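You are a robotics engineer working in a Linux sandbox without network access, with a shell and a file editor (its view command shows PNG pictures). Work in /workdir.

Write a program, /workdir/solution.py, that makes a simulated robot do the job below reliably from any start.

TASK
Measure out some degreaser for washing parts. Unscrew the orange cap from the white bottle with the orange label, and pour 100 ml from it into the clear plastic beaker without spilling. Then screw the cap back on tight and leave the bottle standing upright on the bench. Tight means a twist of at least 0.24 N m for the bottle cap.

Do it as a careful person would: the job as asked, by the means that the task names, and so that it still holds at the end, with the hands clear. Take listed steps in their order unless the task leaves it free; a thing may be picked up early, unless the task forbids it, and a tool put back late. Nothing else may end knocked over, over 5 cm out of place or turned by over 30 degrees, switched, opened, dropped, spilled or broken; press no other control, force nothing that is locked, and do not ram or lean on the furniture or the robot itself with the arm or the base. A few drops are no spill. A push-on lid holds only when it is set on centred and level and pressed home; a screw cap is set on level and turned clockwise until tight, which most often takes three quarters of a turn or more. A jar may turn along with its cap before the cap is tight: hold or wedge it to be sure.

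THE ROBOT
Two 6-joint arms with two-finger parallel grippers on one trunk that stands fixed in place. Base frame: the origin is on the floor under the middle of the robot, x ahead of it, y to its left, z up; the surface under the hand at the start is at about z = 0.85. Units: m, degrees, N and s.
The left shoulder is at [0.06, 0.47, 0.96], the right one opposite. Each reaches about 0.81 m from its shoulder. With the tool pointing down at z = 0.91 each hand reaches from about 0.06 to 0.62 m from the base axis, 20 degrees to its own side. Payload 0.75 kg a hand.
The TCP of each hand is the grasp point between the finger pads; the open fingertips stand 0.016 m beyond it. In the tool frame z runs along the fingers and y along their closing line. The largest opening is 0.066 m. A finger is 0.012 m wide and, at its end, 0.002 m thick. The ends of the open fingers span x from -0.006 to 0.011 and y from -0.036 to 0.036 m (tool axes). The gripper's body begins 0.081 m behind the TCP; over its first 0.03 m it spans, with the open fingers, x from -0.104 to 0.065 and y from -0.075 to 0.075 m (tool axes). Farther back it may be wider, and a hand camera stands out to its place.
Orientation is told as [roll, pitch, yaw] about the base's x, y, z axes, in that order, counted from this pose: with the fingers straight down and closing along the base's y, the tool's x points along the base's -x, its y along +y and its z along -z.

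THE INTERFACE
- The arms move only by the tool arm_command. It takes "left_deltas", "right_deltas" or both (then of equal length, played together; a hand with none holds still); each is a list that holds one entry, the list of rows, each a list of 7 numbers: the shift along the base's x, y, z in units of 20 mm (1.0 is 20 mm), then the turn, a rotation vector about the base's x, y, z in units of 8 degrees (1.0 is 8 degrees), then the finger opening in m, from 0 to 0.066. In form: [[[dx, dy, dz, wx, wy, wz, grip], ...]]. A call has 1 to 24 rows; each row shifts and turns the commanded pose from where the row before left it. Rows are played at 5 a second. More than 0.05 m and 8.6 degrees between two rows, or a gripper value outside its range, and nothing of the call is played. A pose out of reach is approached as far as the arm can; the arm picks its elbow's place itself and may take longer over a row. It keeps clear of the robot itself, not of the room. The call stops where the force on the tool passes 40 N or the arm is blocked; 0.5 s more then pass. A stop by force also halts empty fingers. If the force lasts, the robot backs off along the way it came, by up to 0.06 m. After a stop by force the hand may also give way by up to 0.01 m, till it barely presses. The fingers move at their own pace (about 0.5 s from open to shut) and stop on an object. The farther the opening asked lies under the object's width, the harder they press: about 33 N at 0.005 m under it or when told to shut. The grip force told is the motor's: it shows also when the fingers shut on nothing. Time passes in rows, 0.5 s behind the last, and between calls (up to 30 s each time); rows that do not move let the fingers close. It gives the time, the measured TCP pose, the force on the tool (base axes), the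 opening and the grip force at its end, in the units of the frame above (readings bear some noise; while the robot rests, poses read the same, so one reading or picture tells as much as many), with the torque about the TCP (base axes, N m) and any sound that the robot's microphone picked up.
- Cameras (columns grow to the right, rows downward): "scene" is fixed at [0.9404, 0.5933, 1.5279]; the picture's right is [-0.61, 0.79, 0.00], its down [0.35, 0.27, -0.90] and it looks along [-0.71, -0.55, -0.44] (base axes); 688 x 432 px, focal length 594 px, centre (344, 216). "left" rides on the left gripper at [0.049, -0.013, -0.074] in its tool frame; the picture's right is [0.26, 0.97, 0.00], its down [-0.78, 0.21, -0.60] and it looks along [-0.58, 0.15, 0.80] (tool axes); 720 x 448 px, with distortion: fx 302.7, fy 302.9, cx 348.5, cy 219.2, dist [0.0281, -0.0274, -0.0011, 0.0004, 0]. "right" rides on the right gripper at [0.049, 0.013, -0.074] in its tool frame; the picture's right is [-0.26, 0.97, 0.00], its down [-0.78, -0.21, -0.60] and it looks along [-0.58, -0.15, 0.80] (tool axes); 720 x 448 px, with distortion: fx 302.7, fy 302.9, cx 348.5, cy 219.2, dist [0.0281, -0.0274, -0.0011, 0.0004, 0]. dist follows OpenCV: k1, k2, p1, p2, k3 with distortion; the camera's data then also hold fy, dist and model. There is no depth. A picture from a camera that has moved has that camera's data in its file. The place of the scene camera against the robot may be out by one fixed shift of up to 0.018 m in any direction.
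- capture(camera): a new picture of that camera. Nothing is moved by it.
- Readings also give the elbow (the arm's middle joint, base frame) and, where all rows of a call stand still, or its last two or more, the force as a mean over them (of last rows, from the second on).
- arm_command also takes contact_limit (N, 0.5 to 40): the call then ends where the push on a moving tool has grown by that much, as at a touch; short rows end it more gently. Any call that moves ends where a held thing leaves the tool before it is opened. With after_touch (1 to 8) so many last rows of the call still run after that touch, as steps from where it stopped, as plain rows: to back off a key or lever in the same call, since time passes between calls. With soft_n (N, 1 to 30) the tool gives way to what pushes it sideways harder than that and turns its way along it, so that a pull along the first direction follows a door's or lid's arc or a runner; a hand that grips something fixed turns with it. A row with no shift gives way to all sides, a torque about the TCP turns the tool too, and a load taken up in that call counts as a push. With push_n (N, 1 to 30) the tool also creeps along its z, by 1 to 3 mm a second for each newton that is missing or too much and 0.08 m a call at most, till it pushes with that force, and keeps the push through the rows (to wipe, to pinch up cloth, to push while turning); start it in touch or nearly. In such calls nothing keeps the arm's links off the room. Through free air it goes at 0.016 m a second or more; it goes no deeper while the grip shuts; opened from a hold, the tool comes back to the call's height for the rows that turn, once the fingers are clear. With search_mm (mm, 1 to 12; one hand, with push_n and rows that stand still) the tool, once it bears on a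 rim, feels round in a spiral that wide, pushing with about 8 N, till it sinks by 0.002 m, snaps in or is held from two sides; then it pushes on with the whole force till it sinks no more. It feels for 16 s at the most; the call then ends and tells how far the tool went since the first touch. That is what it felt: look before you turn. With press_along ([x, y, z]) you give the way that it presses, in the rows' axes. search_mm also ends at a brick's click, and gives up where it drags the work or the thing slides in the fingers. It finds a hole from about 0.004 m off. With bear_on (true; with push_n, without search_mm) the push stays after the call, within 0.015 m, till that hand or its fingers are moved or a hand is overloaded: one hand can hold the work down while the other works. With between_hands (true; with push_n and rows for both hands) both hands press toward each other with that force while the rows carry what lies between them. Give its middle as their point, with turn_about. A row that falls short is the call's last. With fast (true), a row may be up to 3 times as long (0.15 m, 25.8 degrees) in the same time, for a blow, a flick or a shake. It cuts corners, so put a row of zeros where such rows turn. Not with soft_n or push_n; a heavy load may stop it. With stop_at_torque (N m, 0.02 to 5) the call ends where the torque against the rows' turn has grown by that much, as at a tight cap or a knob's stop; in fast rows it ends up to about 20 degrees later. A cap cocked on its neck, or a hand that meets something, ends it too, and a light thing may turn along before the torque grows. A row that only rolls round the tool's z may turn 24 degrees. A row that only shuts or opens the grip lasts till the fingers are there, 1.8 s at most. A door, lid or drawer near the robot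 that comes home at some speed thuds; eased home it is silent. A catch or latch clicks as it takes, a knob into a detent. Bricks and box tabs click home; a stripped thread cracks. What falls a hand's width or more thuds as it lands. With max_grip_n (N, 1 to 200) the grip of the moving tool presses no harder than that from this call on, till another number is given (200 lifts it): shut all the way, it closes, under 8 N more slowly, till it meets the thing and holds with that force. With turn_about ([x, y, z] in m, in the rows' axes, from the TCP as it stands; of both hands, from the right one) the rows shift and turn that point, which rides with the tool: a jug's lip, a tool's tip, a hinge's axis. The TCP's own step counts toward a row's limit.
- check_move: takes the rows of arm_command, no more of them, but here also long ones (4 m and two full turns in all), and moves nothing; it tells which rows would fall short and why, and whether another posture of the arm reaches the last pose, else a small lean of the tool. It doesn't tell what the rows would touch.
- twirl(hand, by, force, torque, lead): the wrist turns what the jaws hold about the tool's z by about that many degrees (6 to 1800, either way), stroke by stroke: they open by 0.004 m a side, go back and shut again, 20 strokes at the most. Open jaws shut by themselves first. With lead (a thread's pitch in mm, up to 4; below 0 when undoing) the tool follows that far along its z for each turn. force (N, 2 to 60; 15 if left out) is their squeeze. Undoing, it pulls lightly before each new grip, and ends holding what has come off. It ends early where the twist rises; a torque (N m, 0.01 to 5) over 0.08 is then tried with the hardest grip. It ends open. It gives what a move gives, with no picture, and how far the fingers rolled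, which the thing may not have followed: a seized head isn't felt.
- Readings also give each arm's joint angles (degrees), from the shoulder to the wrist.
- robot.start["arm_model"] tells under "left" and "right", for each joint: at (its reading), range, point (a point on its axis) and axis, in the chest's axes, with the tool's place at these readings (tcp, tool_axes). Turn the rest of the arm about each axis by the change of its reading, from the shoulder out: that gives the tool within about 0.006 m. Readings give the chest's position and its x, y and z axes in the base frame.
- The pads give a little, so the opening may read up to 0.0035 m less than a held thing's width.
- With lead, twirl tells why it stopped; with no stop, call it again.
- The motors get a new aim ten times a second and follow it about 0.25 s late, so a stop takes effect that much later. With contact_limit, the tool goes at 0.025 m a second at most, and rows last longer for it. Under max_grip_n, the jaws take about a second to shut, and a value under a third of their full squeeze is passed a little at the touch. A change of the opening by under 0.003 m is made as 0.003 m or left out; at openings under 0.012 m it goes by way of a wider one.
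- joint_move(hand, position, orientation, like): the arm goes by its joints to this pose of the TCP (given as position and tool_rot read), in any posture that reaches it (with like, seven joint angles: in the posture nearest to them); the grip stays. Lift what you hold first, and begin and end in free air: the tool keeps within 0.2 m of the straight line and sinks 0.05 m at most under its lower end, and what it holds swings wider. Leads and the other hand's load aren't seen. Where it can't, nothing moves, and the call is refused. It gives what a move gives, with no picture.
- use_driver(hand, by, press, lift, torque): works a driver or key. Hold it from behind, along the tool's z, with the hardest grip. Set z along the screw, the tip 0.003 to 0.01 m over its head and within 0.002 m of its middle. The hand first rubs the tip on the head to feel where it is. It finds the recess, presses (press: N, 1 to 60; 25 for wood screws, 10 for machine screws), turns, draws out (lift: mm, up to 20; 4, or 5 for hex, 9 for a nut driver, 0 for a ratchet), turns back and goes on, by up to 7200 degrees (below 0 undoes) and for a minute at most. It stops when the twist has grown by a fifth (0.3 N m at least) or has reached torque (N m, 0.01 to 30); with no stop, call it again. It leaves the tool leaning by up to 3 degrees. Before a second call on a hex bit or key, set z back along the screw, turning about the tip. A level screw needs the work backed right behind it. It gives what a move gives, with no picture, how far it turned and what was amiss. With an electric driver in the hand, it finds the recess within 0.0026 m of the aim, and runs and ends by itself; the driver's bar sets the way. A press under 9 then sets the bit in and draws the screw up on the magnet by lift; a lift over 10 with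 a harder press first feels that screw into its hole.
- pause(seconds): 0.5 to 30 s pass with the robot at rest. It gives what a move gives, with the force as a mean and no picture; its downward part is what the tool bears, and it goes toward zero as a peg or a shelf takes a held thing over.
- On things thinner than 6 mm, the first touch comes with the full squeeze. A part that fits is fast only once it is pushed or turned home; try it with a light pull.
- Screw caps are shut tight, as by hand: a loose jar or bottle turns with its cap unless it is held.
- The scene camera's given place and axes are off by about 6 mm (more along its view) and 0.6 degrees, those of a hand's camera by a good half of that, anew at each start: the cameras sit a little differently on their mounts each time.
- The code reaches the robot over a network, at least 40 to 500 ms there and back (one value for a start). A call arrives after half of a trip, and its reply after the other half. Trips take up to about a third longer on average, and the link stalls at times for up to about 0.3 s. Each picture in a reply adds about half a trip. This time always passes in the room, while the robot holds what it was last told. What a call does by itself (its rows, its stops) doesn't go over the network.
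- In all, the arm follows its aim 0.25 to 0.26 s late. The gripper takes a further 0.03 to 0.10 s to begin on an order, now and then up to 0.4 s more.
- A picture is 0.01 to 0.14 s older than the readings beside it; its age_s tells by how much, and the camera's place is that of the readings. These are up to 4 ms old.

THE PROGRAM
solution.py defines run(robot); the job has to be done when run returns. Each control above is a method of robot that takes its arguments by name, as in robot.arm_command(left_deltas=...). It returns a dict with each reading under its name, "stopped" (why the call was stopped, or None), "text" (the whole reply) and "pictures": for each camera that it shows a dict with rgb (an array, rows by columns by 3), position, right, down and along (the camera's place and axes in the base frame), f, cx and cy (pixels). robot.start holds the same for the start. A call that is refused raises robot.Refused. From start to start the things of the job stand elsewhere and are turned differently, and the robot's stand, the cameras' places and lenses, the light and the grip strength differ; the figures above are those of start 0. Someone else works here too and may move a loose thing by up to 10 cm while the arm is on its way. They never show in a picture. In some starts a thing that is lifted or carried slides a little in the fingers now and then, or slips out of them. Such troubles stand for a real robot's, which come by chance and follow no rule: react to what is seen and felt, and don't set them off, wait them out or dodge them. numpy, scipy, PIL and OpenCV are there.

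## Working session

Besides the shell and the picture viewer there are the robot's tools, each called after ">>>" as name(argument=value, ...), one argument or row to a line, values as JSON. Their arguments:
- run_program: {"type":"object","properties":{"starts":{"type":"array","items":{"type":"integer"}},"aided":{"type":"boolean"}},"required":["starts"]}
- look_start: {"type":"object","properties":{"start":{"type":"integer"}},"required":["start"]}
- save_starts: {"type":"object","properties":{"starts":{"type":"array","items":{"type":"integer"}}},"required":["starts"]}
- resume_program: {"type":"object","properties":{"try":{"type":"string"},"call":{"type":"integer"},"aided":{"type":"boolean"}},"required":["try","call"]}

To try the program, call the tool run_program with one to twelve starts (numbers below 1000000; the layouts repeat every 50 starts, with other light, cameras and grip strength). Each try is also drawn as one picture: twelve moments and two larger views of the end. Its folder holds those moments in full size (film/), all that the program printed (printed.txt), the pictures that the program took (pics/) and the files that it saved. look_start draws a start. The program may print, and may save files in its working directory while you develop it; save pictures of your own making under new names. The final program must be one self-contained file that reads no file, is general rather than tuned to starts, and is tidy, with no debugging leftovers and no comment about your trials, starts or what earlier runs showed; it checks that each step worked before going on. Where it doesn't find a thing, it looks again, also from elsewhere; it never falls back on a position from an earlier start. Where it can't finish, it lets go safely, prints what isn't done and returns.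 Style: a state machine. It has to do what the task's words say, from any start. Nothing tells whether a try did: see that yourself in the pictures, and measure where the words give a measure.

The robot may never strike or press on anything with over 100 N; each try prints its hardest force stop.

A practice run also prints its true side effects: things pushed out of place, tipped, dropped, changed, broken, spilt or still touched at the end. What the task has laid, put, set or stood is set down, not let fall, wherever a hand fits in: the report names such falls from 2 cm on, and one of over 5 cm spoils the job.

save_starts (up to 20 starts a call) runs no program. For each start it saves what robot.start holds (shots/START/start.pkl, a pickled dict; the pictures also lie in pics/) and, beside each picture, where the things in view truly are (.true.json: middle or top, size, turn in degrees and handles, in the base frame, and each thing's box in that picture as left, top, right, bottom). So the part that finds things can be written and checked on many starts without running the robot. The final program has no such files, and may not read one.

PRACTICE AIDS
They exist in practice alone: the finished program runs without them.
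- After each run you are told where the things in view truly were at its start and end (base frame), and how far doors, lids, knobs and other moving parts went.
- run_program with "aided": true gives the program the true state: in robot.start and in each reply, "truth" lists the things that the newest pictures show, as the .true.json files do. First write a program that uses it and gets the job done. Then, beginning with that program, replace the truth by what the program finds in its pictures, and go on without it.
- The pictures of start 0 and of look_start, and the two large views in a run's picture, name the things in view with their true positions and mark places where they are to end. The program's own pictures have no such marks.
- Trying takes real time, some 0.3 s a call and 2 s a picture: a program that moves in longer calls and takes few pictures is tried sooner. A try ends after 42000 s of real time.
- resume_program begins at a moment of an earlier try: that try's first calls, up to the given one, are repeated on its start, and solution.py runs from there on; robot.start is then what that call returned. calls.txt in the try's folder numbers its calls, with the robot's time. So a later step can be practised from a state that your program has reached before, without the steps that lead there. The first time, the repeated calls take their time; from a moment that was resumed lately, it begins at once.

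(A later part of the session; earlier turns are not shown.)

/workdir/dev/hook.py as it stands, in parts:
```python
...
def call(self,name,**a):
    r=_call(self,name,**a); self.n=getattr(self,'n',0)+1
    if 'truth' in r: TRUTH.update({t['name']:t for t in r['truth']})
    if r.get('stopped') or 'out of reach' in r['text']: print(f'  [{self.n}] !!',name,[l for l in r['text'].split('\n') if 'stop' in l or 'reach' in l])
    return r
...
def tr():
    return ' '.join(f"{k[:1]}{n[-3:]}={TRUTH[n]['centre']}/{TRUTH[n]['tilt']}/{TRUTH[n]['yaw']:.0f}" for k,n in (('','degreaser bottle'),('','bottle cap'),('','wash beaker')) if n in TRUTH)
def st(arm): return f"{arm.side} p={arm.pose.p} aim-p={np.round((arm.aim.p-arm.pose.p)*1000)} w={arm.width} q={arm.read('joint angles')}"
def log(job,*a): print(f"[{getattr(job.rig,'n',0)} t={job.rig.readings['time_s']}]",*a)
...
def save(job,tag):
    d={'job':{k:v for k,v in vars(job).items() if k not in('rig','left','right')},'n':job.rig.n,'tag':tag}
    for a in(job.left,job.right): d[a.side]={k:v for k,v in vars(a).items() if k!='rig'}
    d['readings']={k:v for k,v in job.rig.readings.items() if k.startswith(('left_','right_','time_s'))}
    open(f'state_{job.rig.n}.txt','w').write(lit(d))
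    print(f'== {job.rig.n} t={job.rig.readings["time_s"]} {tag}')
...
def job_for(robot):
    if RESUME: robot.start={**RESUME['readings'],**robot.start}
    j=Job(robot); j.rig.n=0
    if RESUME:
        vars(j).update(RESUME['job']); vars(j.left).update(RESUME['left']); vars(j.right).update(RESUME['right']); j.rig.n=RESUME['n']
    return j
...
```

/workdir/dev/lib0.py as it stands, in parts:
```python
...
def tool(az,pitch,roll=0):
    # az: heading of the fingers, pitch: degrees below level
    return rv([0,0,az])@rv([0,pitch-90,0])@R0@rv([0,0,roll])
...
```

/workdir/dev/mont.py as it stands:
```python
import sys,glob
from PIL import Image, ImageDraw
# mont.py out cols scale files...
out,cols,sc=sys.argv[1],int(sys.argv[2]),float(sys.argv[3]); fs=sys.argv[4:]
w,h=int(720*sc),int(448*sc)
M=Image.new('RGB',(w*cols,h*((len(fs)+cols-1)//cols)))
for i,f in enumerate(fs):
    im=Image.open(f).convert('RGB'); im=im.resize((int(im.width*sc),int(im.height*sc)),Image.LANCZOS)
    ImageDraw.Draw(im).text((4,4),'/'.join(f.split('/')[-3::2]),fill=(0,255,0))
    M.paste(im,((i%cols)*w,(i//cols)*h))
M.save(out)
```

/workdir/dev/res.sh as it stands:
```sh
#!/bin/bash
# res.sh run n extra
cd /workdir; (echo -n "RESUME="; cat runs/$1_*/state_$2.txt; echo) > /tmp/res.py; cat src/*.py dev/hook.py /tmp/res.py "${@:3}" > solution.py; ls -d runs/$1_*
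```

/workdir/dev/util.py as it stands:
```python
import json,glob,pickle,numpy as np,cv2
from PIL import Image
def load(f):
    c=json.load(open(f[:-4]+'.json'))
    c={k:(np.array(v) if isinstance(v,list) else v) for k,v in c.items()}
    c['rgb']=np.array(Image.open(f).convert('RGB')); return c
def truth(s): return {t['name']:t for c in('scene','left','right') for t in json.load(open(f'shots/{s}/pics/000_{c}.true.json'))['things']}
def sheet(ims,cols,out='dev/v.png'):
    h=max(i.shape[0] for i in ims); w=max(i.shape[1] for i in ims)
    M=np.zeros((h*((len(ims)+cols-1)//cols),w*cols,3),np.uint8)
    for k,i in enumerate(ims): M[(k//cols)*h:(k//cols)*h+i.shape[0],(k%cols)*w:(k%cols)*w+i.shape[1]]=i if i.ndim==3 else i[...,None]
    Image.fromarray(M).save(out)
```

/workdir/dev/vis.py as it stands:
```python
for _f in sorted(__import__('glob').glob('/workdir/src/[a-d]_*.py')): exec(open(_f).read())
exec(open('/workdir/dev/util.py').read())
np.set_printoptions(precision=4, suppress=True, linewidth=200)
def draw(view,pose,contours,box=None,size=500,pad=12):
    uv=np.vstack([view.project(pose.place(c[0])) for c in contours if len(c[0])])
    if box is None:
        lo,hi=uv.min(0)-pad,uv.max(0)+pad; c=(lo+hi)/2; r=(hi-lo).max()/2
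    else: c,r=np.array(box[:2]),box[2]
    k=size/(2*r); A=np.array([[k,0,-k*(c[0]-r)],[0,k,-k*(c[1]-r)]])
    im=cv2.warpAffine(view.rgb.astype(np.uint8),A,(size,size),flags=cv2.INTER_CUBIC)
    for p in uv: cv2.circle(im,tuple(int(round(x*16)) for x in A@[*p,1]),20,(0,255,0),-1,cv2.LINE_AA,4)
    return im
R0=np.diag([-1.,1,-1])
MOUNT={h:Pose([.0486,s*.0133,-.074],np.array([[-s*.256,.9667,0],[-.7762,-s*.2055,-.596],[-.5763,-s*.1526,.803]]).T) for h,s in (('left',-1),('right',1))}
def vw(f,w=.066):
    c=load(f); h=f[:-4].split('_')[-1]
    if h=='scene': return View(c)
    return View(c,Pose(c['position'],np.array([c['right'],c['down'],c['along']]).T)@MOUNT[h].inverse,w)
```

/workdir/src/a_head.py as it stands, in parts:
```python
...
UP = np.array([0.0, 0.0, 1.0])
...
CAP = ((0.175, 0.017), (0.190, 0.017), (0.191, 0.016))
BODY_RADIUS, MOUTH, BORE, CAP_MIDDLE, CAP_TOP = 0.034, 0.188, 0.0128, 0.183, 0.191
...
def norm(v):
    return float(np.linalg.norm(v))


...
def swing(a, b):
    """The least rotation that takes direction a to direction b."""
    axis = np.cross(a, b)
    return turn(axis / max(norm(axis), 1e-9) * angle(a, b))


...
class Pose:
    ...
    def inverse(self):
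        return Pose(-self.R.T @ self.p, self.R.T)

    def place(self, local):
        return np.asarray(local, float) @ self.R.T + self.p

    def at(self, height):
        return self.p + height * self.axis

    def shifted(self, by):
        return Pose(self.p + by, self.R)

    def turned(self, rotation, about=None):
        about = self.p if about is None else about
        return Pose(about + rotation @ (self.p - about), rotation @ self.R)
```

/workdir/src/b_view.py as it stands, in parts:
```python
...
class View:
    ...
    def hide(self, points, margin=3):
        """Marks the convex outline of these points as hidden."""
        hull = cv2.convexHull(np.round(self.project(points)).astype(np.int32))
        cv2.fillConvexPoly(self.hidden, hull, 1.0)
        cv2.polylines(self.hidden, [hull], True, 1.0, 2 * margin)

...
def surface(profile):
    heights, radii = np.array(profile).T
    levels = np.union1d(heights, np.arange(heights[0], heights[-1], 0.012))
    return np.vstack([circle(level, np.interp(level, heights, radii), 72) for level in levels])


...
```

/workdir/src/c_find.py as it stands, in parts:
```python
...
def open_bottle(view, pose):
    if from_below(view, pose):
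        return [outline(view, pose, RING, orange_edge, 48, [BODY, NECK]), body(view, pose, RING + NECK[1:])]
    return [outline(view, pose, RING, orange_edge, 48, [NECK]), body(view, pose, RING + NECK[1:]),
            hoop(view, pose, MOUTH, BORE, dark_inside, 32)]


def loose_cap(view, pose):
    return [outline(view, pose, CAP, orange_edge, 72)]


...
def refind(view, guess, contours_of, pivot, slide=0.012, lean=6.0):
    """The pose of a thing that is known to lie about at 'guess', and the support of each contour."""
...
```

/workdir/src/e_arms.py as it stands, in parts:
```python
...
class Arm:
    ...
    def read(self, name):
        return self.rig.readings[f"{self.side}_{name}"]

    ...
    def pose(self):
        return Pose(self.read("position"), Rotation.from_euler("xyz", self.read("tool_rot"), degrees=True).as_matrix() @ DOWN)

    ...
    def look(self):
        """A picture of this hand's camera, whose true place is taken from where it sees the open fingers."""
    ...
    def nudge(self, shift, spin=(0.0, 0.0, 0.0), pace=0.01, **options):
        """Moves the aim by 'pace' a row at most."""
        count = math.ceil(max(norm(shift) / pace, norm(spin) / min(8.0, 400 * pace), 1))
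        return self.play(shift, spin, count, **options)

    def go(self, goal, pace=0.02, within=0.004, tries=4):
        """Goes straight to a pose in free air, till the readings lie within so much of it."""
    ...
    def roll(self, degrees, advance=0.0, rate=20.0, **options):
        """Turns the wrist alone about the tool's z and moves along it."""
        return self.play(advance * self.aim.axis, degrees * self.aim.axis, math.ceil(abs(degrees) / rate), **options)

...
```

>>> run_program(
  starts=[0],
  aided=true,
)

```text
start 0: the program ran to its end; ended at 148 s after 118 calls; force stops 0; side effects: degreaser is still touched; degreaser/cap is still touched; picture: runs/018_start0/film.png
truly, at the start (base frame, m): degreaser bottle middle [0.462, -0.044, 0.944], turned 11.0 degrees; wash beaker middle [0.512, -0.183, 0.895], turned -12.0 degrees; bottle cap middle [0.462, -0.044, 1.033], turned 11.0 degrees; test lead plug middle [0.591, 0.516, 0.855], turned 96.0 degrees; lock ring middle [0.6, -0.38, 0.9], turned -90.0 degrees
truly, at the end (base frame, m): degreaser bottle middle [0.383, 0.191, 0.944], turned 53.0 degrees; wash beaker middle [0.512, -0.183, 0.895], turned -12.0 degrees; bottle cap middle [0.384, 0.189, 1.117], turned 24.0 degrees; wiring harness middle [0.595, 0.189, 0.857], turned 163.0 degrees; yellow harness brake connector middle [0.599, 0.139, 0.865], turned -60.0 degrees; yellow-ringed harness brake connector middle [0.607, 0.178, 0.864], turned -121.0 degrees; blue-ringed harness throttle connector middle [0.609, 0.153, 0.868], turned -80.0 degrees; green harness display connector middle [0.62, 0.151, 0.876], turned -59.0 degrees; harness branch middle [0.629, 0.199, 0.869]; harness branch middle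 [0.632, 0.194, 0.865]; harness branch middle [0.633, 0.197, 0.858]; harness branch middle [0.639, 0.19, 0.859]; harness cable middle [0.64, 0.168, 0.859]; harness main connector middle [0.644, 0.137, 0.856], turned 56.0 degrees; right barrel adjuster middle [0.728, 0.127, 0.865], turned to 0.0 degrees (shut 0.0, open 1800.0); right brake lever middle [0.725, 0.08, 0.865], turned -90.0 degrees
truly, parts that move: left brake handle turns from 0 (shut) to 22 (open) degrees: -0 at the start, -0 to -0 on the way, -0 at the end; right barrel adjuster turns from 0 (shut) to 1800 (open) degrees: 0 at the start, 0 to 0 on the way, 0 at the end; right brake handle turns from 0 (shut) to 22 (open) degrees: -0 at the start, -0 to -0 on the way, -0 at the end
1.9604 -2.3434] 0.59 left p=[0.3857 0.1967 1.0633] aim-p=[-0.  0.  2.] w=0.0659 q=[39.6, 15.8, 0.0, 68.4, 0.8, 99.3, -165.8]
[75 t=96.8] sight_cap in tool [0.1488 0.5605 2.1367] [-0.0173 -0.0016 -0.9998] cam=[ 3.3061  1.9604 -2.3434] 0.59 left p=[0.3848 0.1973 1.0434] aim-p=[-3.  0. 20.] w=0.0659 q=[39.7, 15.4, 0.0, 72.8, 0.7, 95.5, -165.5]
[83 t=105.5] sight_cap in tool [0.6987 0.5165 5.2382] [ 0.0197  0.0034 -0.9998] cam=[ 3.3061  1.9604 -2.3434] 0.59 left p=[0.3849 0.1974 1.0468] aim-p=[1. 0. 9.] w=0.0659 q=[39.7, 14.4, 0.0, 73.5, 0.7, 94.4, -165.5]
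[88 t=111.0] sight_cap in tool [ 0.2965 -0.0012  2.4513] [ 0.0013 -0.0035 -1.    ] cam=[ 3.3061  1.9604 -2.3434] 0.59 left p=[0.3852 0.1966 1.0439] aim-p=[ 0. -1.  4.] w=0.0659 q=[39.7, 15.5, 0.0, 72.6, 0.7, 95.6, -165.4]
[89 t=113.7] take_cap left p=[0.3853 0.1966 1.044 ] aim-p=[ 0. -1.  4.] w=0.0317 q=[39.7, 15.6, 0.0, 72.4, 0.7, 95.7, -165.4] gf=33.2 tle=[0.383, 0.191, 0.944]/0/53 cap=[0.383, 0.191, 1.034]/0/53 ker=[0.512, -0.183, 0.895]/0/-12
== 90 t=118.9 end
[92 t=120.2] turned left p=[0.3856 0.196  1.0468] aim-p=[ 0. -1.  4.] w=0.0317 q=[39.6, 15.6, 0.0, 71.8, 1.0, 96.1, 164.5] tle=[0.383, 0.191, 0.944]/0/53 cap=[0.383, 0.19, 1.037]/2/24 ker=[0.512, -0.183, 0.895]/0/-12
== 92 t=120.2 turned
[98 t=126.5] lift 0.012 left p=[0.3861 0.1955 1.0592] aim-p=[ 0. -1.  5.] w=0.0317 q=[39.6, 15.9, 0.0, 69.1, 1.0, 98.5, 164.6] tle=[0.383, 0.191, 0.944]/0/53 cap=[0.384, 0.19, 1.049]/2/24 ker=[0.512, -0.183, 0.895]/0/-12
== 98 t=126.5 lift0.012
[103 t=131.5] lift 0.025 left p=[0.3856 0.1957 1.0716] aim-p=[ 0. -0.  5.] w=0.0317 q=[39.6, 16.1, 0.0, 66.3, 1.0, 101.0, 164.6] tle=[0.383, 0.191, 0.944]/0/53 cap=[0.384, 0.19, 1.062]/2/24 ker=[0.512, -0.183, 0.895]/0/-12
== 103 t=131.5 lift0.025
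[108 t=136.8] lift 0.04 left p=[0.3855 0.1961 1.0877] aim-p=[ 0. -1.  4.] w=0.0317 q=[39.6, 16.6, 0.0, 62.5, 1.0, 104.3, 164.6] tle=[0.383, 0.191, 0.944]/0/53 cap=[0.384, 0.19, 1.078]/2/24 ker=[0.512, -0.183, 0.895]/0/-12
== 108 t=136.8 lift0.04
[113 t=141.9] lift 0.055 left p=[0.3853 0.1963 1.1018] aim-p=[ 1. -1.  4.] w=0.0317 q=[39.6, 17.6, 0.0, 58.3, 1.0, 107.9, 165.0] tle=[0.383, 0.191, 0.944]/0/53 cap=[0.383, 0.19, 1.092]/2/24 ker=[0.512, -0.183, 0.895]/0/-12
== 113 t=141.9 lift0.055
[118 t=147.7] lift 0.08 left p=[0.3866 0.1954 1.1275] aim-p=[-0. -0.  4.] w=0.0317 q=[39.6, 20.1, 0.0, 49.3, 1.1, 114.4, 165.0] tle=[0.383, 0.191, 0.944]/0/53 cap=[0.384, 0.189, 1.117]/2/24 ker=[0.512, -0.183, 0.895]/0/-12
== 118 t=147.7 lift0.08
```

```bash
cd /workdir && ls runs/018_start0/pics/*.png | tail -12 | xargs -n1 basename | tr '\n' ' '; L=$(ls runs/018_start0/pics/*_left.png | tail -6); R=$(ls runs/018_start0/pics/*_right.png | tail -5|head -3); python dev/mont.py dev/v.png 3 0.75 $L $R
```

```text
105_left.png 111_left.png 115_left.png 117_right.png 121_left.png 123_right.png 127_left.png 129_right.png 132_left.png 135_right.png 138_left.png 140_right.png 
```

View /workdir/dev/v.png

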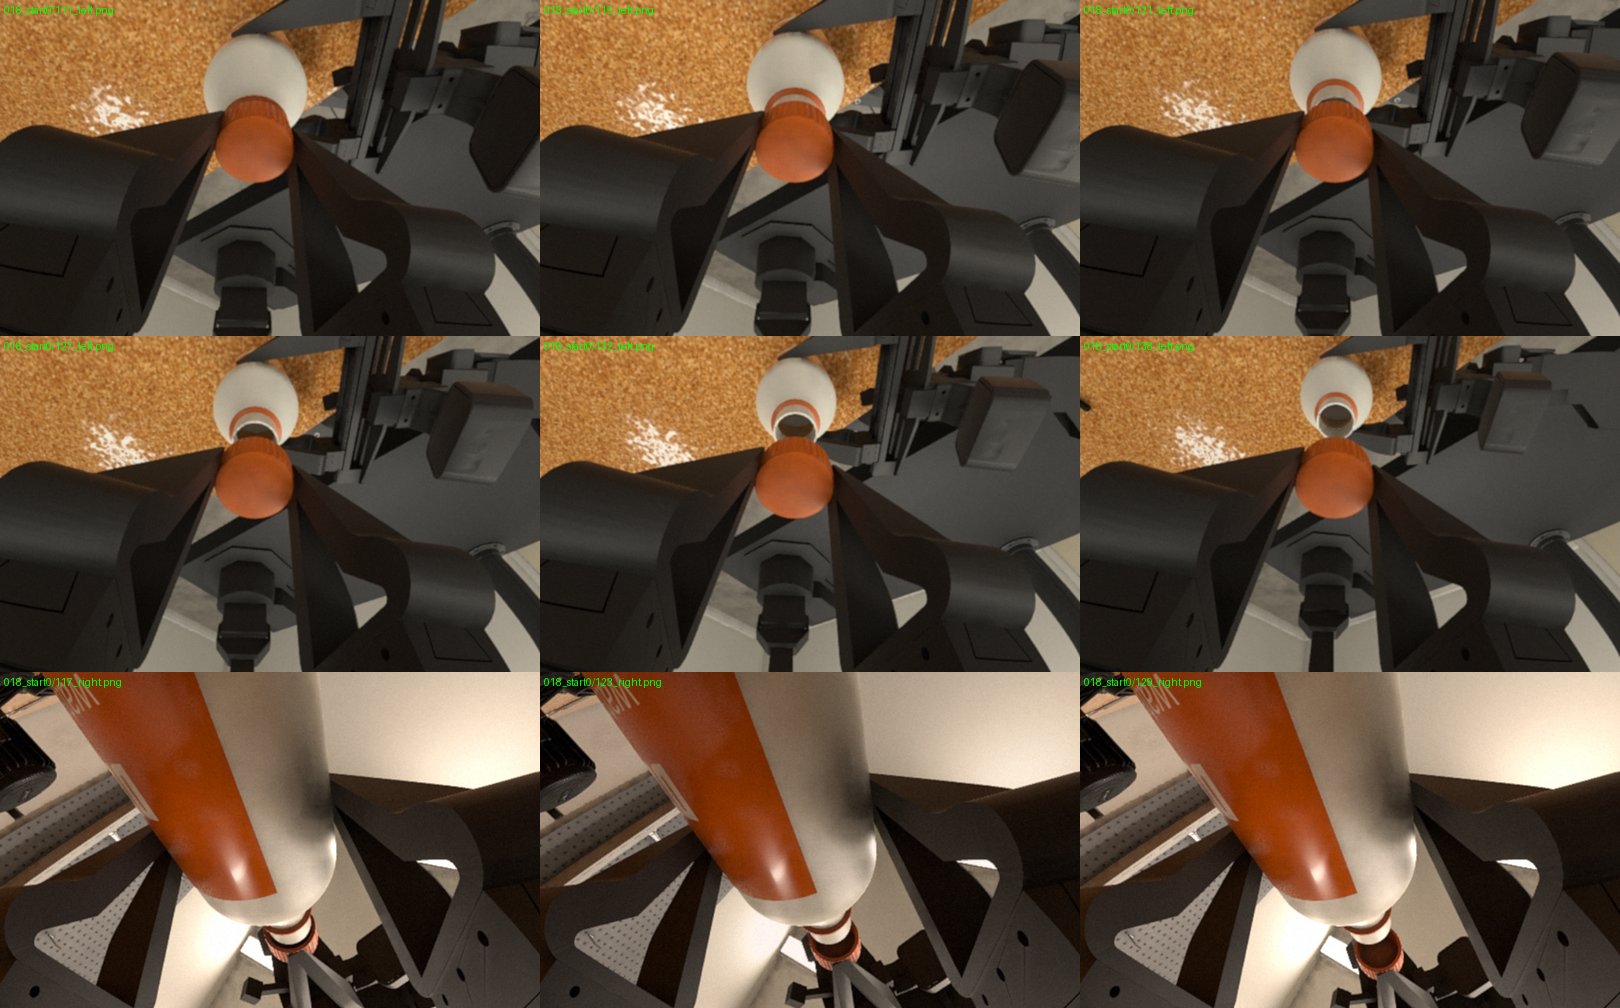

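```bash
cd /workdir && cat > dev/t.py <<'E'
exec(open('dev/vis.py').read())
S=eval(open('runs/018_start0/state_92.txt').read()); cap=S['job']['cap']; ce=S['left']['camera_error']
ims=[]; 
print('cap at grip',cap.at(CAP_TOP)*1000,cap.axis)
prev=None
for n in (111,115,121,127,132,138):
    v=vw(f'runs/018_start0/pics/{n}_left.png',.0317); v.eye=v.eye+v.tool.R@ce
    hid=v.hidden.copy(); v.hidden*=0
    c,s=refind(v,v.tool@cap,loose_cap,CAP_MIDDLE,0.004,4)
    ct=v.tool.inverse@c
    print(n,'cap',ct.at(CAP_TOP)*1000,ct.axis,np.round(s,2),end=' | ')
    im1=draw(v,c,loose_cap(v,c),size=320)
    v.hidden=hid; v.hide(c.place(surface(CAP)),2)
    if prev is None: prev=(v.tool@cap).shifted(-.003*UP)
    b,s=refind(v,prev,open_bottle,MOUTH,0.005,4); prev=b
    print('bottle',b.at(MOUTH),b.axis,np.round(s,2),'mouth in cap',c.inverse.place(b.at(MOUTH))*1000)
    ims+= [im1,draw(v,b,open_bottle(v,b),size=320)]
sheet(ims[0::2]+ims[1::2],6)
E
python dev/t.py
```

```text
cap at grip [ 0.2965 -0.0012  2.4513] [ 0.0013 -0.0035 -1.    ]
111 cap [ 3.0287 -2.5917 -0.4586] [ 0.0169 -0.1127 -0.9936] [0.62] | bottle [0.3905 0.1937 1.0375] [ 0.1245 -0.0748  0.9895] [0.03 0.81 0.  ] mouth in cap [  2.9652   0.6313 181.0546]
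115 cap [-0.5517 -0.8086  3.6913] [ 0.0288 -0.0524 -0.9981] [0.7] | bottle [0.3842 0.197  1.039 ] [ 0.0438 -0.026   0.9988] [1.   0.79 0.  ] mouth in cap [  0.4958   0.7314 173.805 ]
121 cap [-0.141  -0.7268  3.5013] [ 0.0457 -0.0424 -0.9982] [0.77] | bottle [0.3839 0.1976 1.039 ] [ 0.0434 -0.0242  0.9988] [1.   0.81 0.  ] mouth in cap [  1.6862   1.0458 161.0145]
127 cap [-0.3462 -0.2082  3.397 ] [ 0.0272 -0.     -0.9997] [0.81] | bottle [0.383  0.1979 1.0391] [ 0.0436 -0.0233  0.9988] [0.99 0.81 0.98] mouth in cap [  1.6118   0.4445 145.2161]
132 cap [-0.3218 -0.4881  3.6279] [ 0.0399 -0.0213 -0.999 ] [0.8] | bottle [0.3825 0.1985 1.039 ] [ 0.0434 -0.0225  0.9989] [1.   0.78 1.  ] mouth in cap [  3.9008   0.8461 131.3401]
138 cap [-0.2404 -0.253   3.5301] [ 0.0425 -0.0015 -0.9992] [0.83] | bottle [0.3816 0.199  1.0389] [ 0.0477 -0.0242  0.9986] [0.99 0.8  0.92] mouth in cap [  3.8689  -0.0871 105.2352]
```

View /workdir/dev/v.png

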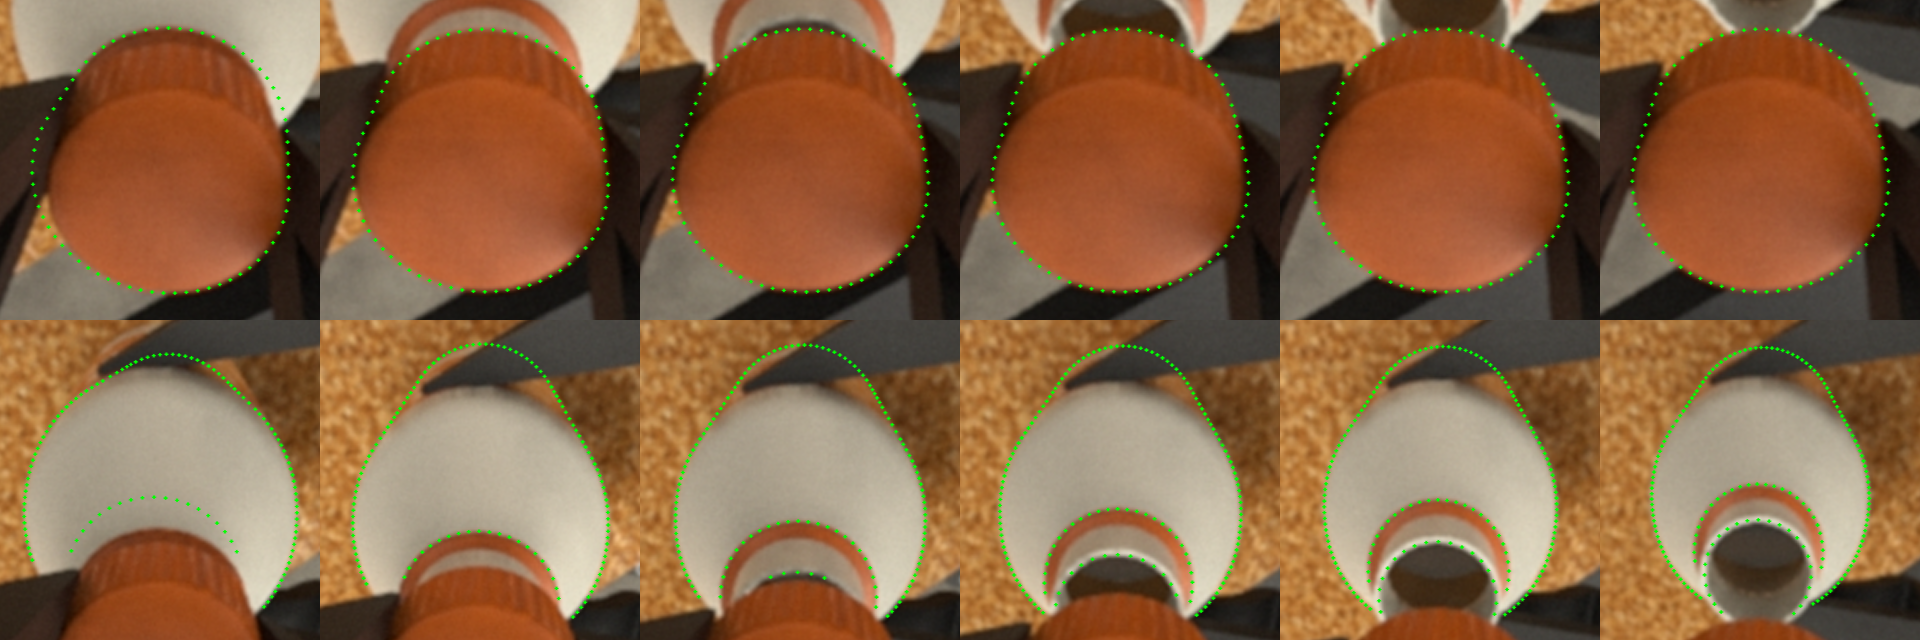

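```bash
cd /workdir && cat > dev/e3.py <<'E'
def sight(j,guess):
    view=j.left.look(); hid=view.hidden.copy(); view.hidden*=0
    c,s=refind(view,view.tool@j.cap,loose_cap,CAP_MIDDLE,0.003,1.0); j.cap=view.tool.inverse@c
    view.hidden=hid; view.hide(c.place(surface(CAP)),2)
    b,s2=refind(view,guess,open_bottle,MOUTH,0.005,4)
    log(j,'cap',j.cap.at(CAP_TOP)*1000,j.cap.axis,'mouth in cap',c.inverse.place(b.at(MOUTH))*1000,c.R.T@b.axis,np.round(s+s2,2),tr())
    return b
def over(j,bottle,lift):
    cap=j.left.pose@j.cap
    return j.left.pose.turned(swing(cap.axis,bottle.axis),cap.at(CAP_MIDDLE)).shifted(bottle.at(CAP_MIDDLE+lift)-cap.at(CAP_MIDDLE))
def tq(j): return f"Tz={np.dot(j.left.read('ft_torque'),j.left.pose.axis):.2f} F={j.left.read('ft_force')} RT={j.right.read('ft_torque')[2]}"
def run(robot):
    j=job_for(robot); L=j.left
    b=sight(j,(L.pose@j.cap).shifted(-.028*UP))
    for _ in range(3):
        g=over(j,b,.016)
        if norm(g.p-L.pose.p)<.0008: break
        L.go(g,.006,.0008,5); b=sight(j,b)
    save(j,'over')
    for k in range(6):
        L.nudge(-.004*b.axis,pace=.004); L.look(); log(j,st(L)[:60],tq(j),tr()[33:72])
    save(j,'down')
    for k in range(14):
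        L.roll(24,.0002); L.look(); log(j,st(L)[:60],L.wrist,tq(j),tr()[:72])
    save(j,'end')
E
dev/res.sh 018 103 dev/e3.py
```

```text
runs/018_start0
```

>>> resume_program(
  try="018_start0",
  call=103,
  aided=true,
)

```text
start 0: the program ran to its end; ended at 216 s after 83 calls; force stops 0; side effects: degreaser is still touched; degreaser/cap is still touched; picture: runs/019_start0/film.png
truly, at the start (base frame, m): degreaser bottle middle [0.462, -0.044, 0.944], turned 11.0 degrees; wash beaker middle [0.512, -0.183, 0.895], turned -12.0 degrees; bottle cap middle [0.462, -0.044, 1.033], turned 11.0 degrees; test lead plug middle [0.591, 0.516, 0.855], turned 96.0 degrees; lock ring middle [0.6, -0.38, 0.9], turned -90.0 degrees
truly, at the end (base frame, m): degreaser bottle middle [0.375, 0.191, 0.945], turned 47.0 degrees; wash beaker middle [0.512, -0.183, 0.895], turned -12.0 degrees; bottle cap middle [0.371, 0.194, 1.034], turned 91.0 degrees; wiring harness middle [0.595, 0.189, 0.857], turned 163.0 degrees; yellow harness brake connector middle [0.599, 0.139, 0.865], turned -60.0 degrees; yellow-ringed harness brake connector middle [0.607, 0.178, 0.864], turned -121.0 degrees; blue-ringed harness throttle connector middle [0.609, 0.153, 0.868], turned -80.0 degrees; green harness display connector middle [0.62, 0.151, 0.876], turned -59.0 degrees; harness branch middle [0.629, 0.199, 0.869]; harness branch middle [0.632, 0.194, 0.865]; harness branch middle [0.633, 0.197, 0.858]; harness branch middle [0.639, 0.19, 0.859]; harness cable middle [0.64, 0.168, 0.859]; right barrel adjuster middle [0.728, 0.127, 0.865], turned to 0.0 degrees (shut 0.0, open 1800.0); left brake handle middle [0.683, -0.063, 0.862],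 turned to -0.0 degrees (shut 0.0, open 22.0); chainring middle [0.747, 0.34, 0.86], turned 95.0 degrees
truly, parts that move: left brake handle turns from 0 (shut) to 22 (open) degrees: -0 at the start, -0 to -0 on the way, -0 at the end; right barrel adjuster turns from 0 (shut) to 1800 (open) degrees: 0 at the start, 0 to 0 on the way, 0 at the end; right brake handle turns from 0 (shut) to 22 (open) degrees: -0 at the start, -0 to -0 on the way, -0 at the end
,
[150 t=178.5] left p=[0.3831 0.1979 1.046 ] aim-p=[-1.  1.  3.] w=0.0317 q 116.9 Tz=-0.05 F=[5.6, -3.0, 8.6] RT=0.0 tle=[0.382, 0.192, 0.944]/1/53 cap=[0.381, 0.192, 1.036]/1/-23 ker=[0.51
[153 t=181.6] left p=[0.3827 0.1982 1.0458] aim-p=[-1.  1.  3.] w=0.0317 q 92.9 Tz=-0.04 F=[9.0, -7.5, 13.2] RT=-0.08 tle=[0.382, 0.192, 0.944]/1/53 cap=[0.38, 0.192, 1.036]/1/-47 ker=[0.512
[156 t=184.6] left p=[0.3825 0.1984 1.0454] aim-p=[-1.  1.  3.] w=0.0317 q 68.9 Tz=-0.09 F=[4.2, -4.2, 8.5] RT=-0.18 tle=[0.381, 0.192, 0.944]/1/54 cap=[0.38, 0.192, 1.036]/1/-72 ker=[0.512
[159 t=187.8] left p=[0.3824 0.1985 1.045 ] aim-p=[-1.  1.  4.] w=0.0317 q 44.9 Tz=-0.05 F=[11.6, -10.5, 15.2] RT=-0.16 tle=[0.381, 0.192, 0.944]/1/54 cap=[0.38, 0.192, 1.036]/1/-96 ker=[0.512
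[162 t=190.8] left p=[0.3821 0.1983 1.0449] aim-p=[-0.  1.  4.] w=0.0317 q 20.8 Tz=-0.06 F=[6.2, -5.5, 9.1] RT=0.04 tle=[0.381, 0.192, 0.944]/1/53 cap=[0.38, 0.193, 1.035]/1/-120 ker=[0.51
[165 t=193.8] left p=[0.382  0.1984 1.0447] aim-p=[-0.  1.  4.] w=0.0317 q -3.3 Tz=-0.04 F=[4.2, -3.5, 7.6] RT=0.06 tle=[0.381, 0.192, 0.944]/1/53 cap=[0.38, 0.193, 1.035]/1/-144 ker=[0.51
[168 t=197.0] left p=[0.3821 0.1985 1.0444] aim-p=[-0.  1.  4.] w=0.0317 q -27.2 Tz=-0.06 F=[-1.8, 1.9, 0.5] RT=0.02 tle=[0.381, 0.192, 0.944]/1/53 cap=[0.38, 0.193, 1.035]/1/-168 ker=[0.51
[171 t=200.2] left p=[0.3824 0.1986 1.0441] aim-p=[-1.  0.  4.] w=0.0317 q -51.4 Tz=-0.06 F=[2.6, -3.3, 4.5] RT=0.07 tle=[0.381, 0.192, 0.944]/1/53 cap=[0.38, 0.193, 1.035]/1/168 ker=[0.512
[174 t=203.3] left p=[0.3823 0.1986 1.0439] aim-p=[-0.  0.  4.] w=0.0317 q -75.0 Tz=-0.05 F=[-4.9, 4.3, -0.4] RT=0.07 tle=[0.381, 0.192, 0.944]/1/53 cap=[0.38, 0.193, 1.034]/1/144 ker=[0.512
[177 t=206.4] left p=[0.3817 0.1985 1.0433] aim-p=[0. 1. 4.] w=0.0317 q=[3 -98.8 Tz=-0.15 F=[7.3, -5.6, 9.8] RT=-0.07 tle=[0.381, 0.192, 0.944]/1/53 cap=[0.38, 0.193, 1.034]/1/121 ker=[0.512
[180 t=209.5] left p=[0.3817 0.1987 1.0431] aim-p=[0. 0. 4.] w=0.0317 q=[3 -121.3 Tz=-0.49 F=[5.1, -5.3, 9.5] RT=-0.39 tle=[0.381, 0.192, 0.944]/1/53 cap=[0.38, 0.193, 1.034]/1/99 ker=[0.512,
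[183 t=212.6] left p=[0.3826 0.1968 1.0433] aim-p=[-1.  2.  4.] w=0.0317 q -144.9 Tz=-0.59 F=[1.2, -2.0, 2.3] RT=-0.46 tle=[0.378, 0.19, 0.945]/1/47 cap=[0.376, 0.191, 1.034]/1/91 ker=[0.512,
[186 t=215.7] left p=[0.3831 0.1948 1.0439] aim-p=[-1.  4.  3.] w=0.029 q= -169.3 Tz=-0.60 F=[3.5, -5.5, 4.1] RT=-0.51 tle=[0.375, 0.191, 0.945]/3/47 cap=[0.371, 0.194, 1.034]/3/91 ker=[0.512
== 186 t=215.7 end
```

```bash
cd /workdir && cut -c1-260 runs/019_start0/printed.txt | head -15
```

```text
[105 t=133.3] cap [-0.4711  0.5161  2.5518] [ 0.0087 -0.0043 -1.    ] mouth in cap [  0.3558   0.7807 160.3505] [-0.0219 -0.0075  0.9997] [0.81 1.   0.8  0.  ] tle=[0.383, 0.191, 0.944]/0/53 cap=[0.384, 0.19, 1.062]/2/24 ker=[0.512, -0.183, 0.895]/0/-12
[112 t=140.8] cap [-0.5527  0.4204  2.998 ] [ 0.0108 -0.0071 -0.9999] mouth in cap [  1.197    1.0175 171.287 ] [0.0072 0.0061 1.    ] [0.75 1.   0.78 0.  ] tle=[0.383, 0.191, 0.944]/0/53 cap=[0.383, 0.19, 1.052]/1/23 ker=[0.512, -0.183, 0.895]/0/-12
[119 t=147.9] cap [-0.2771  0.206   3.0636] [ 0.0136 -0.0049 -0.9999] mouth in cap [ -0.5342  -0.7853 171.1103] [-0.0064  0.0026  1.    ] [0.74 1.   0.78 0.  ] tle=[0.383, 0.191, 0.944]/0/53 cap=[0.385, 0.191, 1.052]/1/23 ker=[0.512, -0.183, 0.895]/0/-12
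[126 t=155.1] cap [-0.574   0.2274  2.9758] [ 0.0161 -0.0051 -0.9999] mouth in cap [  0.6485   1.0172 175.9455] [-0.0026  0.0064  1.    ] [0.7  1.   0.79 0.  ] tle=[0.383, 0.191, 0.944]/0/53 cap=[0.383, 0.19, 1.047]/1/24 ker=[0.512, -0.183, 0.895]/0/-12
== 126 t=155.1 over
[129 t=158.1] left p=[0.3847 0.1965 1.0545] aim-p=[-2.  2. 15.] w=0.0317 q Tz=-0.00 F=[12.6, -10.2, 5.2] RT=-0.02 p=[0.383, 0.191, 1.045]/1/24 ker=[0.512
[132 t=160.9] left p=[0.3848 0.1965 1.0512] aim-p=[-2.  2. 14.] w=0.0317 q Tz=0.01 F=[13.9, -11.0, 6.4] RT=-0.03 p=[0.383, 0.191, 1.042]/1/24 ker=[0.512
[135 t=163.8] left p=[0.3848 0.1968 1.0463] aim-p=[-2.  2. 15.] w=0.0317 q Tz=0.02 F=[13.5, -11.2, 5.9] RT=-0.04 p=[0.383, 0.191, 1.037]/0/24 ker=[0.512
[138 t=166.6] left p=[0.3844 0.1971 1.0462] aim-p=[-2.  2. 11.] w=0.0317 q Tz=0.04 F=[13.4, -11.9, 9.1] RT=-0.05 p=[0.383, 0.191, 1.037]/0/24 ker=[0.512
[141 t=169.4] left p=[0.3842 0.1976 1.0465] aim-p=[-2.  1.  7.] w=0.0317 q Tz=-0.01 F=[13.4, -11.6, 12.2] RT=-0.05 p=[0.382, 0.192, 1.037]/1/24 ker=[0.512
[144 t=172.3] left p=[0.384  0.1977 1.0466] aim-p=[-2.  1.  3.] w=0.0317 q Tz=0.03 F=[13.0, -10.9, 14.4] RT=-0.09 p=[0.382, 0.192, 1.037]/1/24 ker=[0.512
== 144 t=172.3 down
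[147 t=175.4] left p=[0.3833 0.1977 1.046 ] aim-p=[-1.  1.  3.] w=0.0317 q 140.6 Tz=0.01 F=[9.7, -8.0, 12.0] RT=0.05 tle=[0.382, 0.191, 0.944]/0/53 cap=[0.381, 0.192, 1.037]/1/0 ker=[0.512,
[150 t=178.5] left p=[0.3831 0.1979 1.046 ] aim-p=[-1.  1.  3.] w=0.0317 q 116.9 Tz=-0.05 F=[5.6, -3.0, 8.6] RT=0.0 tle=[0.382, 0.192, 0.944]/1/53 cap=[0.381, 0.192, 1.036]/1/-23 ker=[0.51
[153 t=181.6] left p=[0.3827 0.1982 1.0458] aim-p=[-1.  1.  3.] w=0.0317 q 92.9 Tz=-0.04 F=[9.0, -7.5, 13.2] RT=-0.08 tle=[0.382, 0.192, 0.944]/1/53 cap=[0.38, 0.192, 1.036]/1/-47 ker=[0.512
```

```bash
cd /workdir
python - <<'E'
s=open('/workdir/dev/e3.py').read()
s=s[:s.index('def run(robot)')]
open('/workdir/dev/e3lib.py','w').write(s)
open('/workdir/dev/e4.py','w').write('''
def run(robot):
    j=job_for(robot); L=j.left
    b=sight(j,(L.pose@j.cap).shifted(-.028*UP))
    for off in ((.002,0,0),(0,.003,0),(-.0035,0,0),(0,-.0045,0),(.006,0,0)):
        print(off)
        L.go(over(j,b,.024).shifted(off),.008,.0008,4); b=sight(j,b)
        L.nudge(-.034*b.axis,pace=.004); L.look(); log(j,'lift',round(1000*(b.inverse.place((L.pose@j.cap).p))[2],1),st(L)[:60],tr()[:72])
        L.nudge(.034*b.axis,pace=.01)
''')
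E
dev/res.sh 018 103 dev/e3lib.py dev/e4.py
```

```text
runs/018_start0
```

>>> resume_program(
  try="018_start0",
  call=103,
  aided=true,
)

```text
start 0: the program ran to its end; ended at 196 s after 52 calls; force stops 0; side effects: degreaser is still touched; degreaser/cap is still touched; picture: runs/020_start0/film.png
truly, at the start (base frame, m): degreaser bottle middle [0.462, -0.044, 0.944], turned 11.0 degrees; wash beaker middle [0.512, -0.183, 0.895], turned -12.0 degrees; bottle cap middle [0.462, -0.044, 1.033], turned 11.0 degrees; test lead plug middle [0.591, 0.516, 0.855], turned 96.0 degrees; lock ring middle [0.6, -0.38, 0.9], turned -90.0 degrees
truly, at the end (base frame, m): degreaser bottle middle [0.381, 0.192, 0.944], turned 54.0 degrees; wash beaker middle [0.512, -0.183, 0.895], turned -12.0 degrees; bottle cap middle [0.39, 0.193, 1.061], turned 24.0 degrees; wiring harness middle [0.595, 0.189, 0.857], turned 163.0 degrees; yellow harness brake connector middle [0.599, 0.139, 0.865], turned -60.0 degrees; yellow-ringed harness brake connector middle [0.607, 0.178, 0.864], turned -121.0 degrees; blue-ringed harness throttle connector middle [0.609, 0.153, 0.868], turned -80.0 degrees; green harness display connector middle [0.62, 0.151, 0.876], turned -59.0 degrees; harness branch middle [0.629, 0.199, 0.869]; harness branch middle [0.632, 0.194, 0.865]; harness branch middle [0.633, 0.197, 0.858]; harness branch middle [0.639, 0.19, 0.859]; harness cable middle [0.64, 0.168, 0.859]; harness main connector middle [0.644, 0.137, 0.856], turned 56.0 degrees; right barrel adjuster middle [0.728, 0.127, 0.865], turned to 0.0 degrees (shut 0.0, open 1800.0); right brake lever middle [0.725, 0.08, 0.865], turned -90.0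 degrees
truly, parts that move: right barrel adjuster turns from 0 (shut) to 1800 (open) degrees: 0 at the start, 0 to 0 on the way, 0 at the end
[105 t=133.3] cap [-0.539   0.2558  2.4698] [ 0.0084 -0.0034 -1.    ] mouth in cap [  0.361    0.769  160.3841] [-0.0215 -0.0069  0.9997] [0.8  1.   0.77 0.  ] tle=[0.383, 0.191, 0.944]/0/53 cap=[0.384, 0.19, 1.062]/2/24 ker=[0.512, -0.183, 0.895]/0/-12
(0.002, 0, 0)
[111 t=139.6] cap [-0.4929  0.1573  2.8578] [ 0.0111 -0.005  -0.9999] mouth in cap [ -1.1019   1.0496 164.4913] [ 0.0068 -0.0038  1.    ] [0.78 1.   0.76 0.  ] tle=[0.383, 0.191, 0.944]/0/53 cap=[0.385, 0.189, 1.058]/0/24 ker=[0.512, -0.183, 0.895]/0/-12
[114 t=144.2] lift 1.9 left p=[0.3834 0.1981 1.0463] aim-p=[-1.  1.  5.] w=0.0317 q tle=[0.382, 0.192, 0.944]/0/53 cap=[0.382, 0.192, 1.037]/1/24 ker=[0.512
(0, 0.003, 0)
[121 t=152.0] cap [-0.5484  0.1895  2.5666] [ 0.0143 -0.0065 -0.9999] mouth in cap [ -0.6273  -0.7415 164.26  ] [0.0014 0.0135 0.9999] [0.8  1.   0.83 0.  ] tle=[0.381, 0.192, 0.944]/1/54 cap=[0.384, 0.193, 1.059]/1/24 ker=[0.512, -0.183, 0.895]/0/-12
[124 t=156.7] lift 11.0 left p=[0.3852 0.1987 1.0553] aim-p=[ -0.   0. -16.] w=0.031 tle=[0.38, 0.192, 0.944]/0/54 cap=[0.383, 0.192, 1.046]/0/24 ker=[0.512,
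(-0.0035, 0, 0)
[131 t=164.2] cap [-0.4378  0.5492  2.4843] [ 0.0206 -0.0063 -0.9998] mouth in cap [  1.9558   0.9191 166.5981] [-0.0185 -0.0062  0.9998] [0.8  1.   0.79 0.  ] tle=[0.381, 0.192, 0.944]/0/54 cap=[0.381, 0.192, 1.056]/4/24 ker=[0.512, -0.183, 0.895]/0/-12
[134 t=168.9] lift 11.0 left p=[0.3803 0.1998 1.0552] aim-p=[ -1.   1. -11.] w=0.031 tle=[0.381, 0.192, 0.944]/0/54 cap=[0.379, 0.193, 1.046]/1/24 ker=[0.512
(0, -0.0045, 0)
[141 t=176.6] cap [-0.2778  0.4021  2.2128] [ 0.0266 -0.0059 -0.9996] mouth in cap [ -1.6066   3.9913 164.9026] [-0.0132  0.0059  0.9999] [0.79 1.   0.75 0.  ] tle=[0.381, 0.192, 0.944]/0/54 cap=[0.382, 0.188, 1.058]/3/24 ker=[0.512, -0.183, 0.895]/0/-12
[144 t=181.2] lift 10.8 left p=[0.3837 0.1937 1.0551] aim-p=[ -1.  -1. -16.] w=0.031 tle=[0.381, 0.192, 0.944]/0/54 cap=[0.382, 0.187, 1.046]/0/24 ker=[0.512
(0.006, 0, 0)
[151 t=189.0] cap [-0.4673  0.1994  2.546 ] [ 0.0318 -0.0029 -0.9995] mouth in cap [ -6.6423  -3.7178 164.2817] [0.002  0.0016 1.    ] [0.73 1.   0.76 0.  ] tle=[0.381, 0.192, 0.944]/0/54 cap=[0.391, 0.192, 1.059]/2/24 ker=[0.512, -0.183, 0.895]/0/-12
[154 t=193.6] lift 10.7 left p=[0.3922 0.1992 1.0547] aim-p=[ -1.  -0. -13.] w=0.031 tle=[0.381, 0.192, 0.944]/0/54 cap=[0.391, 0.193, 1.046]/0/24 ker=[0.512
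```

```bash
cd /workdir && cat > dev/e4.py <<'E'
def run(robot):
    j=job_for(robot); L=j.left
    b=sight(j,(L.pose@j.cap).shifted(-.028*UP)); cap=j.cap
    for off in ((0,.003,0),(-.0035,0,0),(0,-.003,0),(.003,0,0)):
        print(off); j.cap=cap
        L.go(over(j,b,.024).shifted(off),.008,.0008,4); b=sight(j,b)
        L.nudge(-.024*b.axis,pace=.004); log(j,'lift',round(1000*(b.inverse.place((L.pose@j.cap).p))[2],1),st(L)[:60])
        r=j.rig.call('arm_command',left_deltas=[[[0,0,0,0,0,0,0.0]]*3],push_n=6,search_mm=5)
        print([l for l in r['text'].split('\n') if not l.startswith(('left_','right_','chest','time'))][:4],r['stopped'])
        L.look(); log(j,'lift',round(1000*(b.inverse.place((L.pose@j.cap).p))[2],1),st(L)[:60],tr()[:72])
        L.nudge(.034*b.axis,pace=.01)
E
dev/res.sh 018 103 dev/e3lib.py dev/e4.py
```

```text
runs/018_start0
```

>>> resume_program(
  try="018_start0",
  call=103,
  aided=true,
)

```text
start 0: the program ran to its end; ended at 246 s after 44 calls; force stops 0; side effects: degreaser is still touched; degreaser/cap is still touched; picture: runs/021_start0/film.png
truly, at the start (base frame, m): degreaser bottle middle [0.462, -0.044, 0.944], turned 11.0 degrees; wash beaker middle [0.512, -0.183, 0.895], turned -12.0 degrees; bottle cap middle [0.462, -0.044, 1.033], turned 11.0 degrees; test lead plug middle [0.591, 0.516, 0.855], turned 96.0 degrees; lock ring middle [0.6, -0.38, 0.9], turned -90.0 degrees
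truly, at the end (base frame, m): degreaser bottle middle [0.382, 0.191, 0.944], turned 54.0 degrees; wash beaker middle [0.512, -0.183, 0.895], turned -12.0 degrees; bottle cap middle [0.384, 0.18, 1.069], turned 24.0 degrees; wiring harness middle [0.595, 0.189, 0.857], turned 163.0 degrees; yellow harness brake connector middle [0.599, 0.139, 0.865], turned -60.0 degrees; yellow-ringed harness brake connector middle [0.607, 0.178, 0.864], turned -121.0 degrees; blue-ringed harness throttle connector middle [0.609, 0.153, 0.868], turned -80.0 degrees; green harness display connector middle [0.62, 0.151, 0.876], turned -59.0 degrees; harness branch middle [0.629, 0.199, 0.869]; harness branch middle [0.632, 0.194, 0.865]; harness branch middle [0.633, 0.197, 0.858]; harness branch middle [0.639, 0.19, 0.859]; harness cable middle [0.64, 0.168, 0.859]; harness main connector middle [0.644, 0.137, 0.856], turned 56.0 degrees; right barrel adjuster middle [0.728, 0.127, 0.865], turned to 0.0 degrees (shut 0.0, open 1800.0); right brake lever middle [0.725, 0.08, 0.865], turned -90.0 degrees
truly, parts that move: right barrel adjuster turns from 0 (shut) to 1800 (open) degrees: 0 at the start, 0 to 0 on the way, 0 at the end
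ft 12.9 left p=[0.3896 0.2021 1.0565] aim-p=[-8.  1.  6.] w=0.0317 q tle=[0.387, 0.189, 0.945]/3/53 cap=[0.388, 0.196, 1.047]/3/23 ker=[0.512
(-0.0035, 0, 0)
[122 t=168.7] cap [-0.3863  0.2491  2.7801] [ 0.0126 -0.0043 -0.9999] mouth in cap [  6.2176   3.2176 167.1319] [-0.0077  0.0058  1.    ] [0.79 1.   0.87 0.  ] tle=[0.385, 0.19, 0.944]/1/53 cap=[0.38, 0.19, 1.056]/1/24 ker=[0.512, -0.183, 0.895]/0/-12
[123 t=171.3] lift 11.2 left p=[0.3808 0.1964 1.0558] aim-p=[-15.  -2.   6.] w=0.031
["left joints allow a turn about the tool's z of: [340.0, 0.0]", 'the left tool went since the first touch: [-0.0074, -0.0091, -0.0002]'] None
[126 t=189.7] lift 11.0 left p=[0.3728 0.1874 1.0558] aim-p=[-7.  7.  6.] w=0.0317 q tle=[0.383, 0.191, 0.944]/1/53 cap=[0.371, 0.181, 1.046]/1/24 ker=[0.512
(0, -0.003, 0)
[133 t=198.0] cap [-0.7     0.315   2.8626] [ 0.0113 -0.0047 -0.9999] mouth in cap [ -2.7754   2.2597 166.2802] [0.0129 0.0031 0.9999] [0.75 0.53 0.81 0.  ] tle=[0.384, 0.19, 0.944]/1/53 cap=[0.388, 0.186, 1.057]/1/23 ker=[0.512, -0.183, 0.895]/0/-12
[134 t=200.8] lift 11.0 left p=[0.3875 0.1937 1.0561] aim-p=[-0. 13. -0.] w=0.0317 q
  [135] !! arm_command ['stopped in row 3 (left hand): it sank and bears again, or is held from two sides; the commanded pose is now the measured one']
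["left joints allow a turn about the tool's z of: [330.0, -10.0]", 'the left tool went since the first touch: [-0.0018, 0.0029, -0.0093]', 'stopped in row 3 (left hand): it sank and bears again, or is held from two sides; the commanded pose is now the measured one'] stopped in row 3 (left hand): it sank and bears again, or is held from two sides; the commanded pose is now the measured one
[137 t=217.2] lift 1.5 left p=[0.3856 0.1965 1.0469] aim-p=[ 2. 10.  9.] w=0.0317 q tle=[0.383, 0.191, 0.944]/0/54 cap=[0.384, 0.191, 1.038]/4/24 ker=[0.512
(0.003, 0, 0)
[142 t=222.9] cap [-0.3025  0.6394  2.4969] [ 0.0175  0.0008 -0.9998] mouth in cap [ -5.3317  -2.2749 163.5074] [-0.0301  0.0061  0.9995] [0.77 1.   0.83 0.  ] tle=[0.383, 0.191, 0.944]/0/54 cap=[0.391, 0.189, 1.059]/6/24 ker=[0.512, -0.183, 0.895]/0/-12
[143 t=225.6] lift 11.6 left p=[0.3931 0.1949 1.0557] aim-p=[ 1. 11. -5.] w=0.0317 q
["left joints allow a turn about the tool's z of: [340.0, -10.0]", 'the left tool went since the first touch: [0.0005, -0.0017, 0.0]'] None
[146 t=243.9] lift 11.4 left p=[0.392  0.1921 1.0555] aim-p=[ 2. 14. -5.] w=0.0317 q tle=[0.382, 0.191, 0.944]/0/54 cap=[0.39, 0.185, 1.046]/5/24 ker=[0.512,
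```

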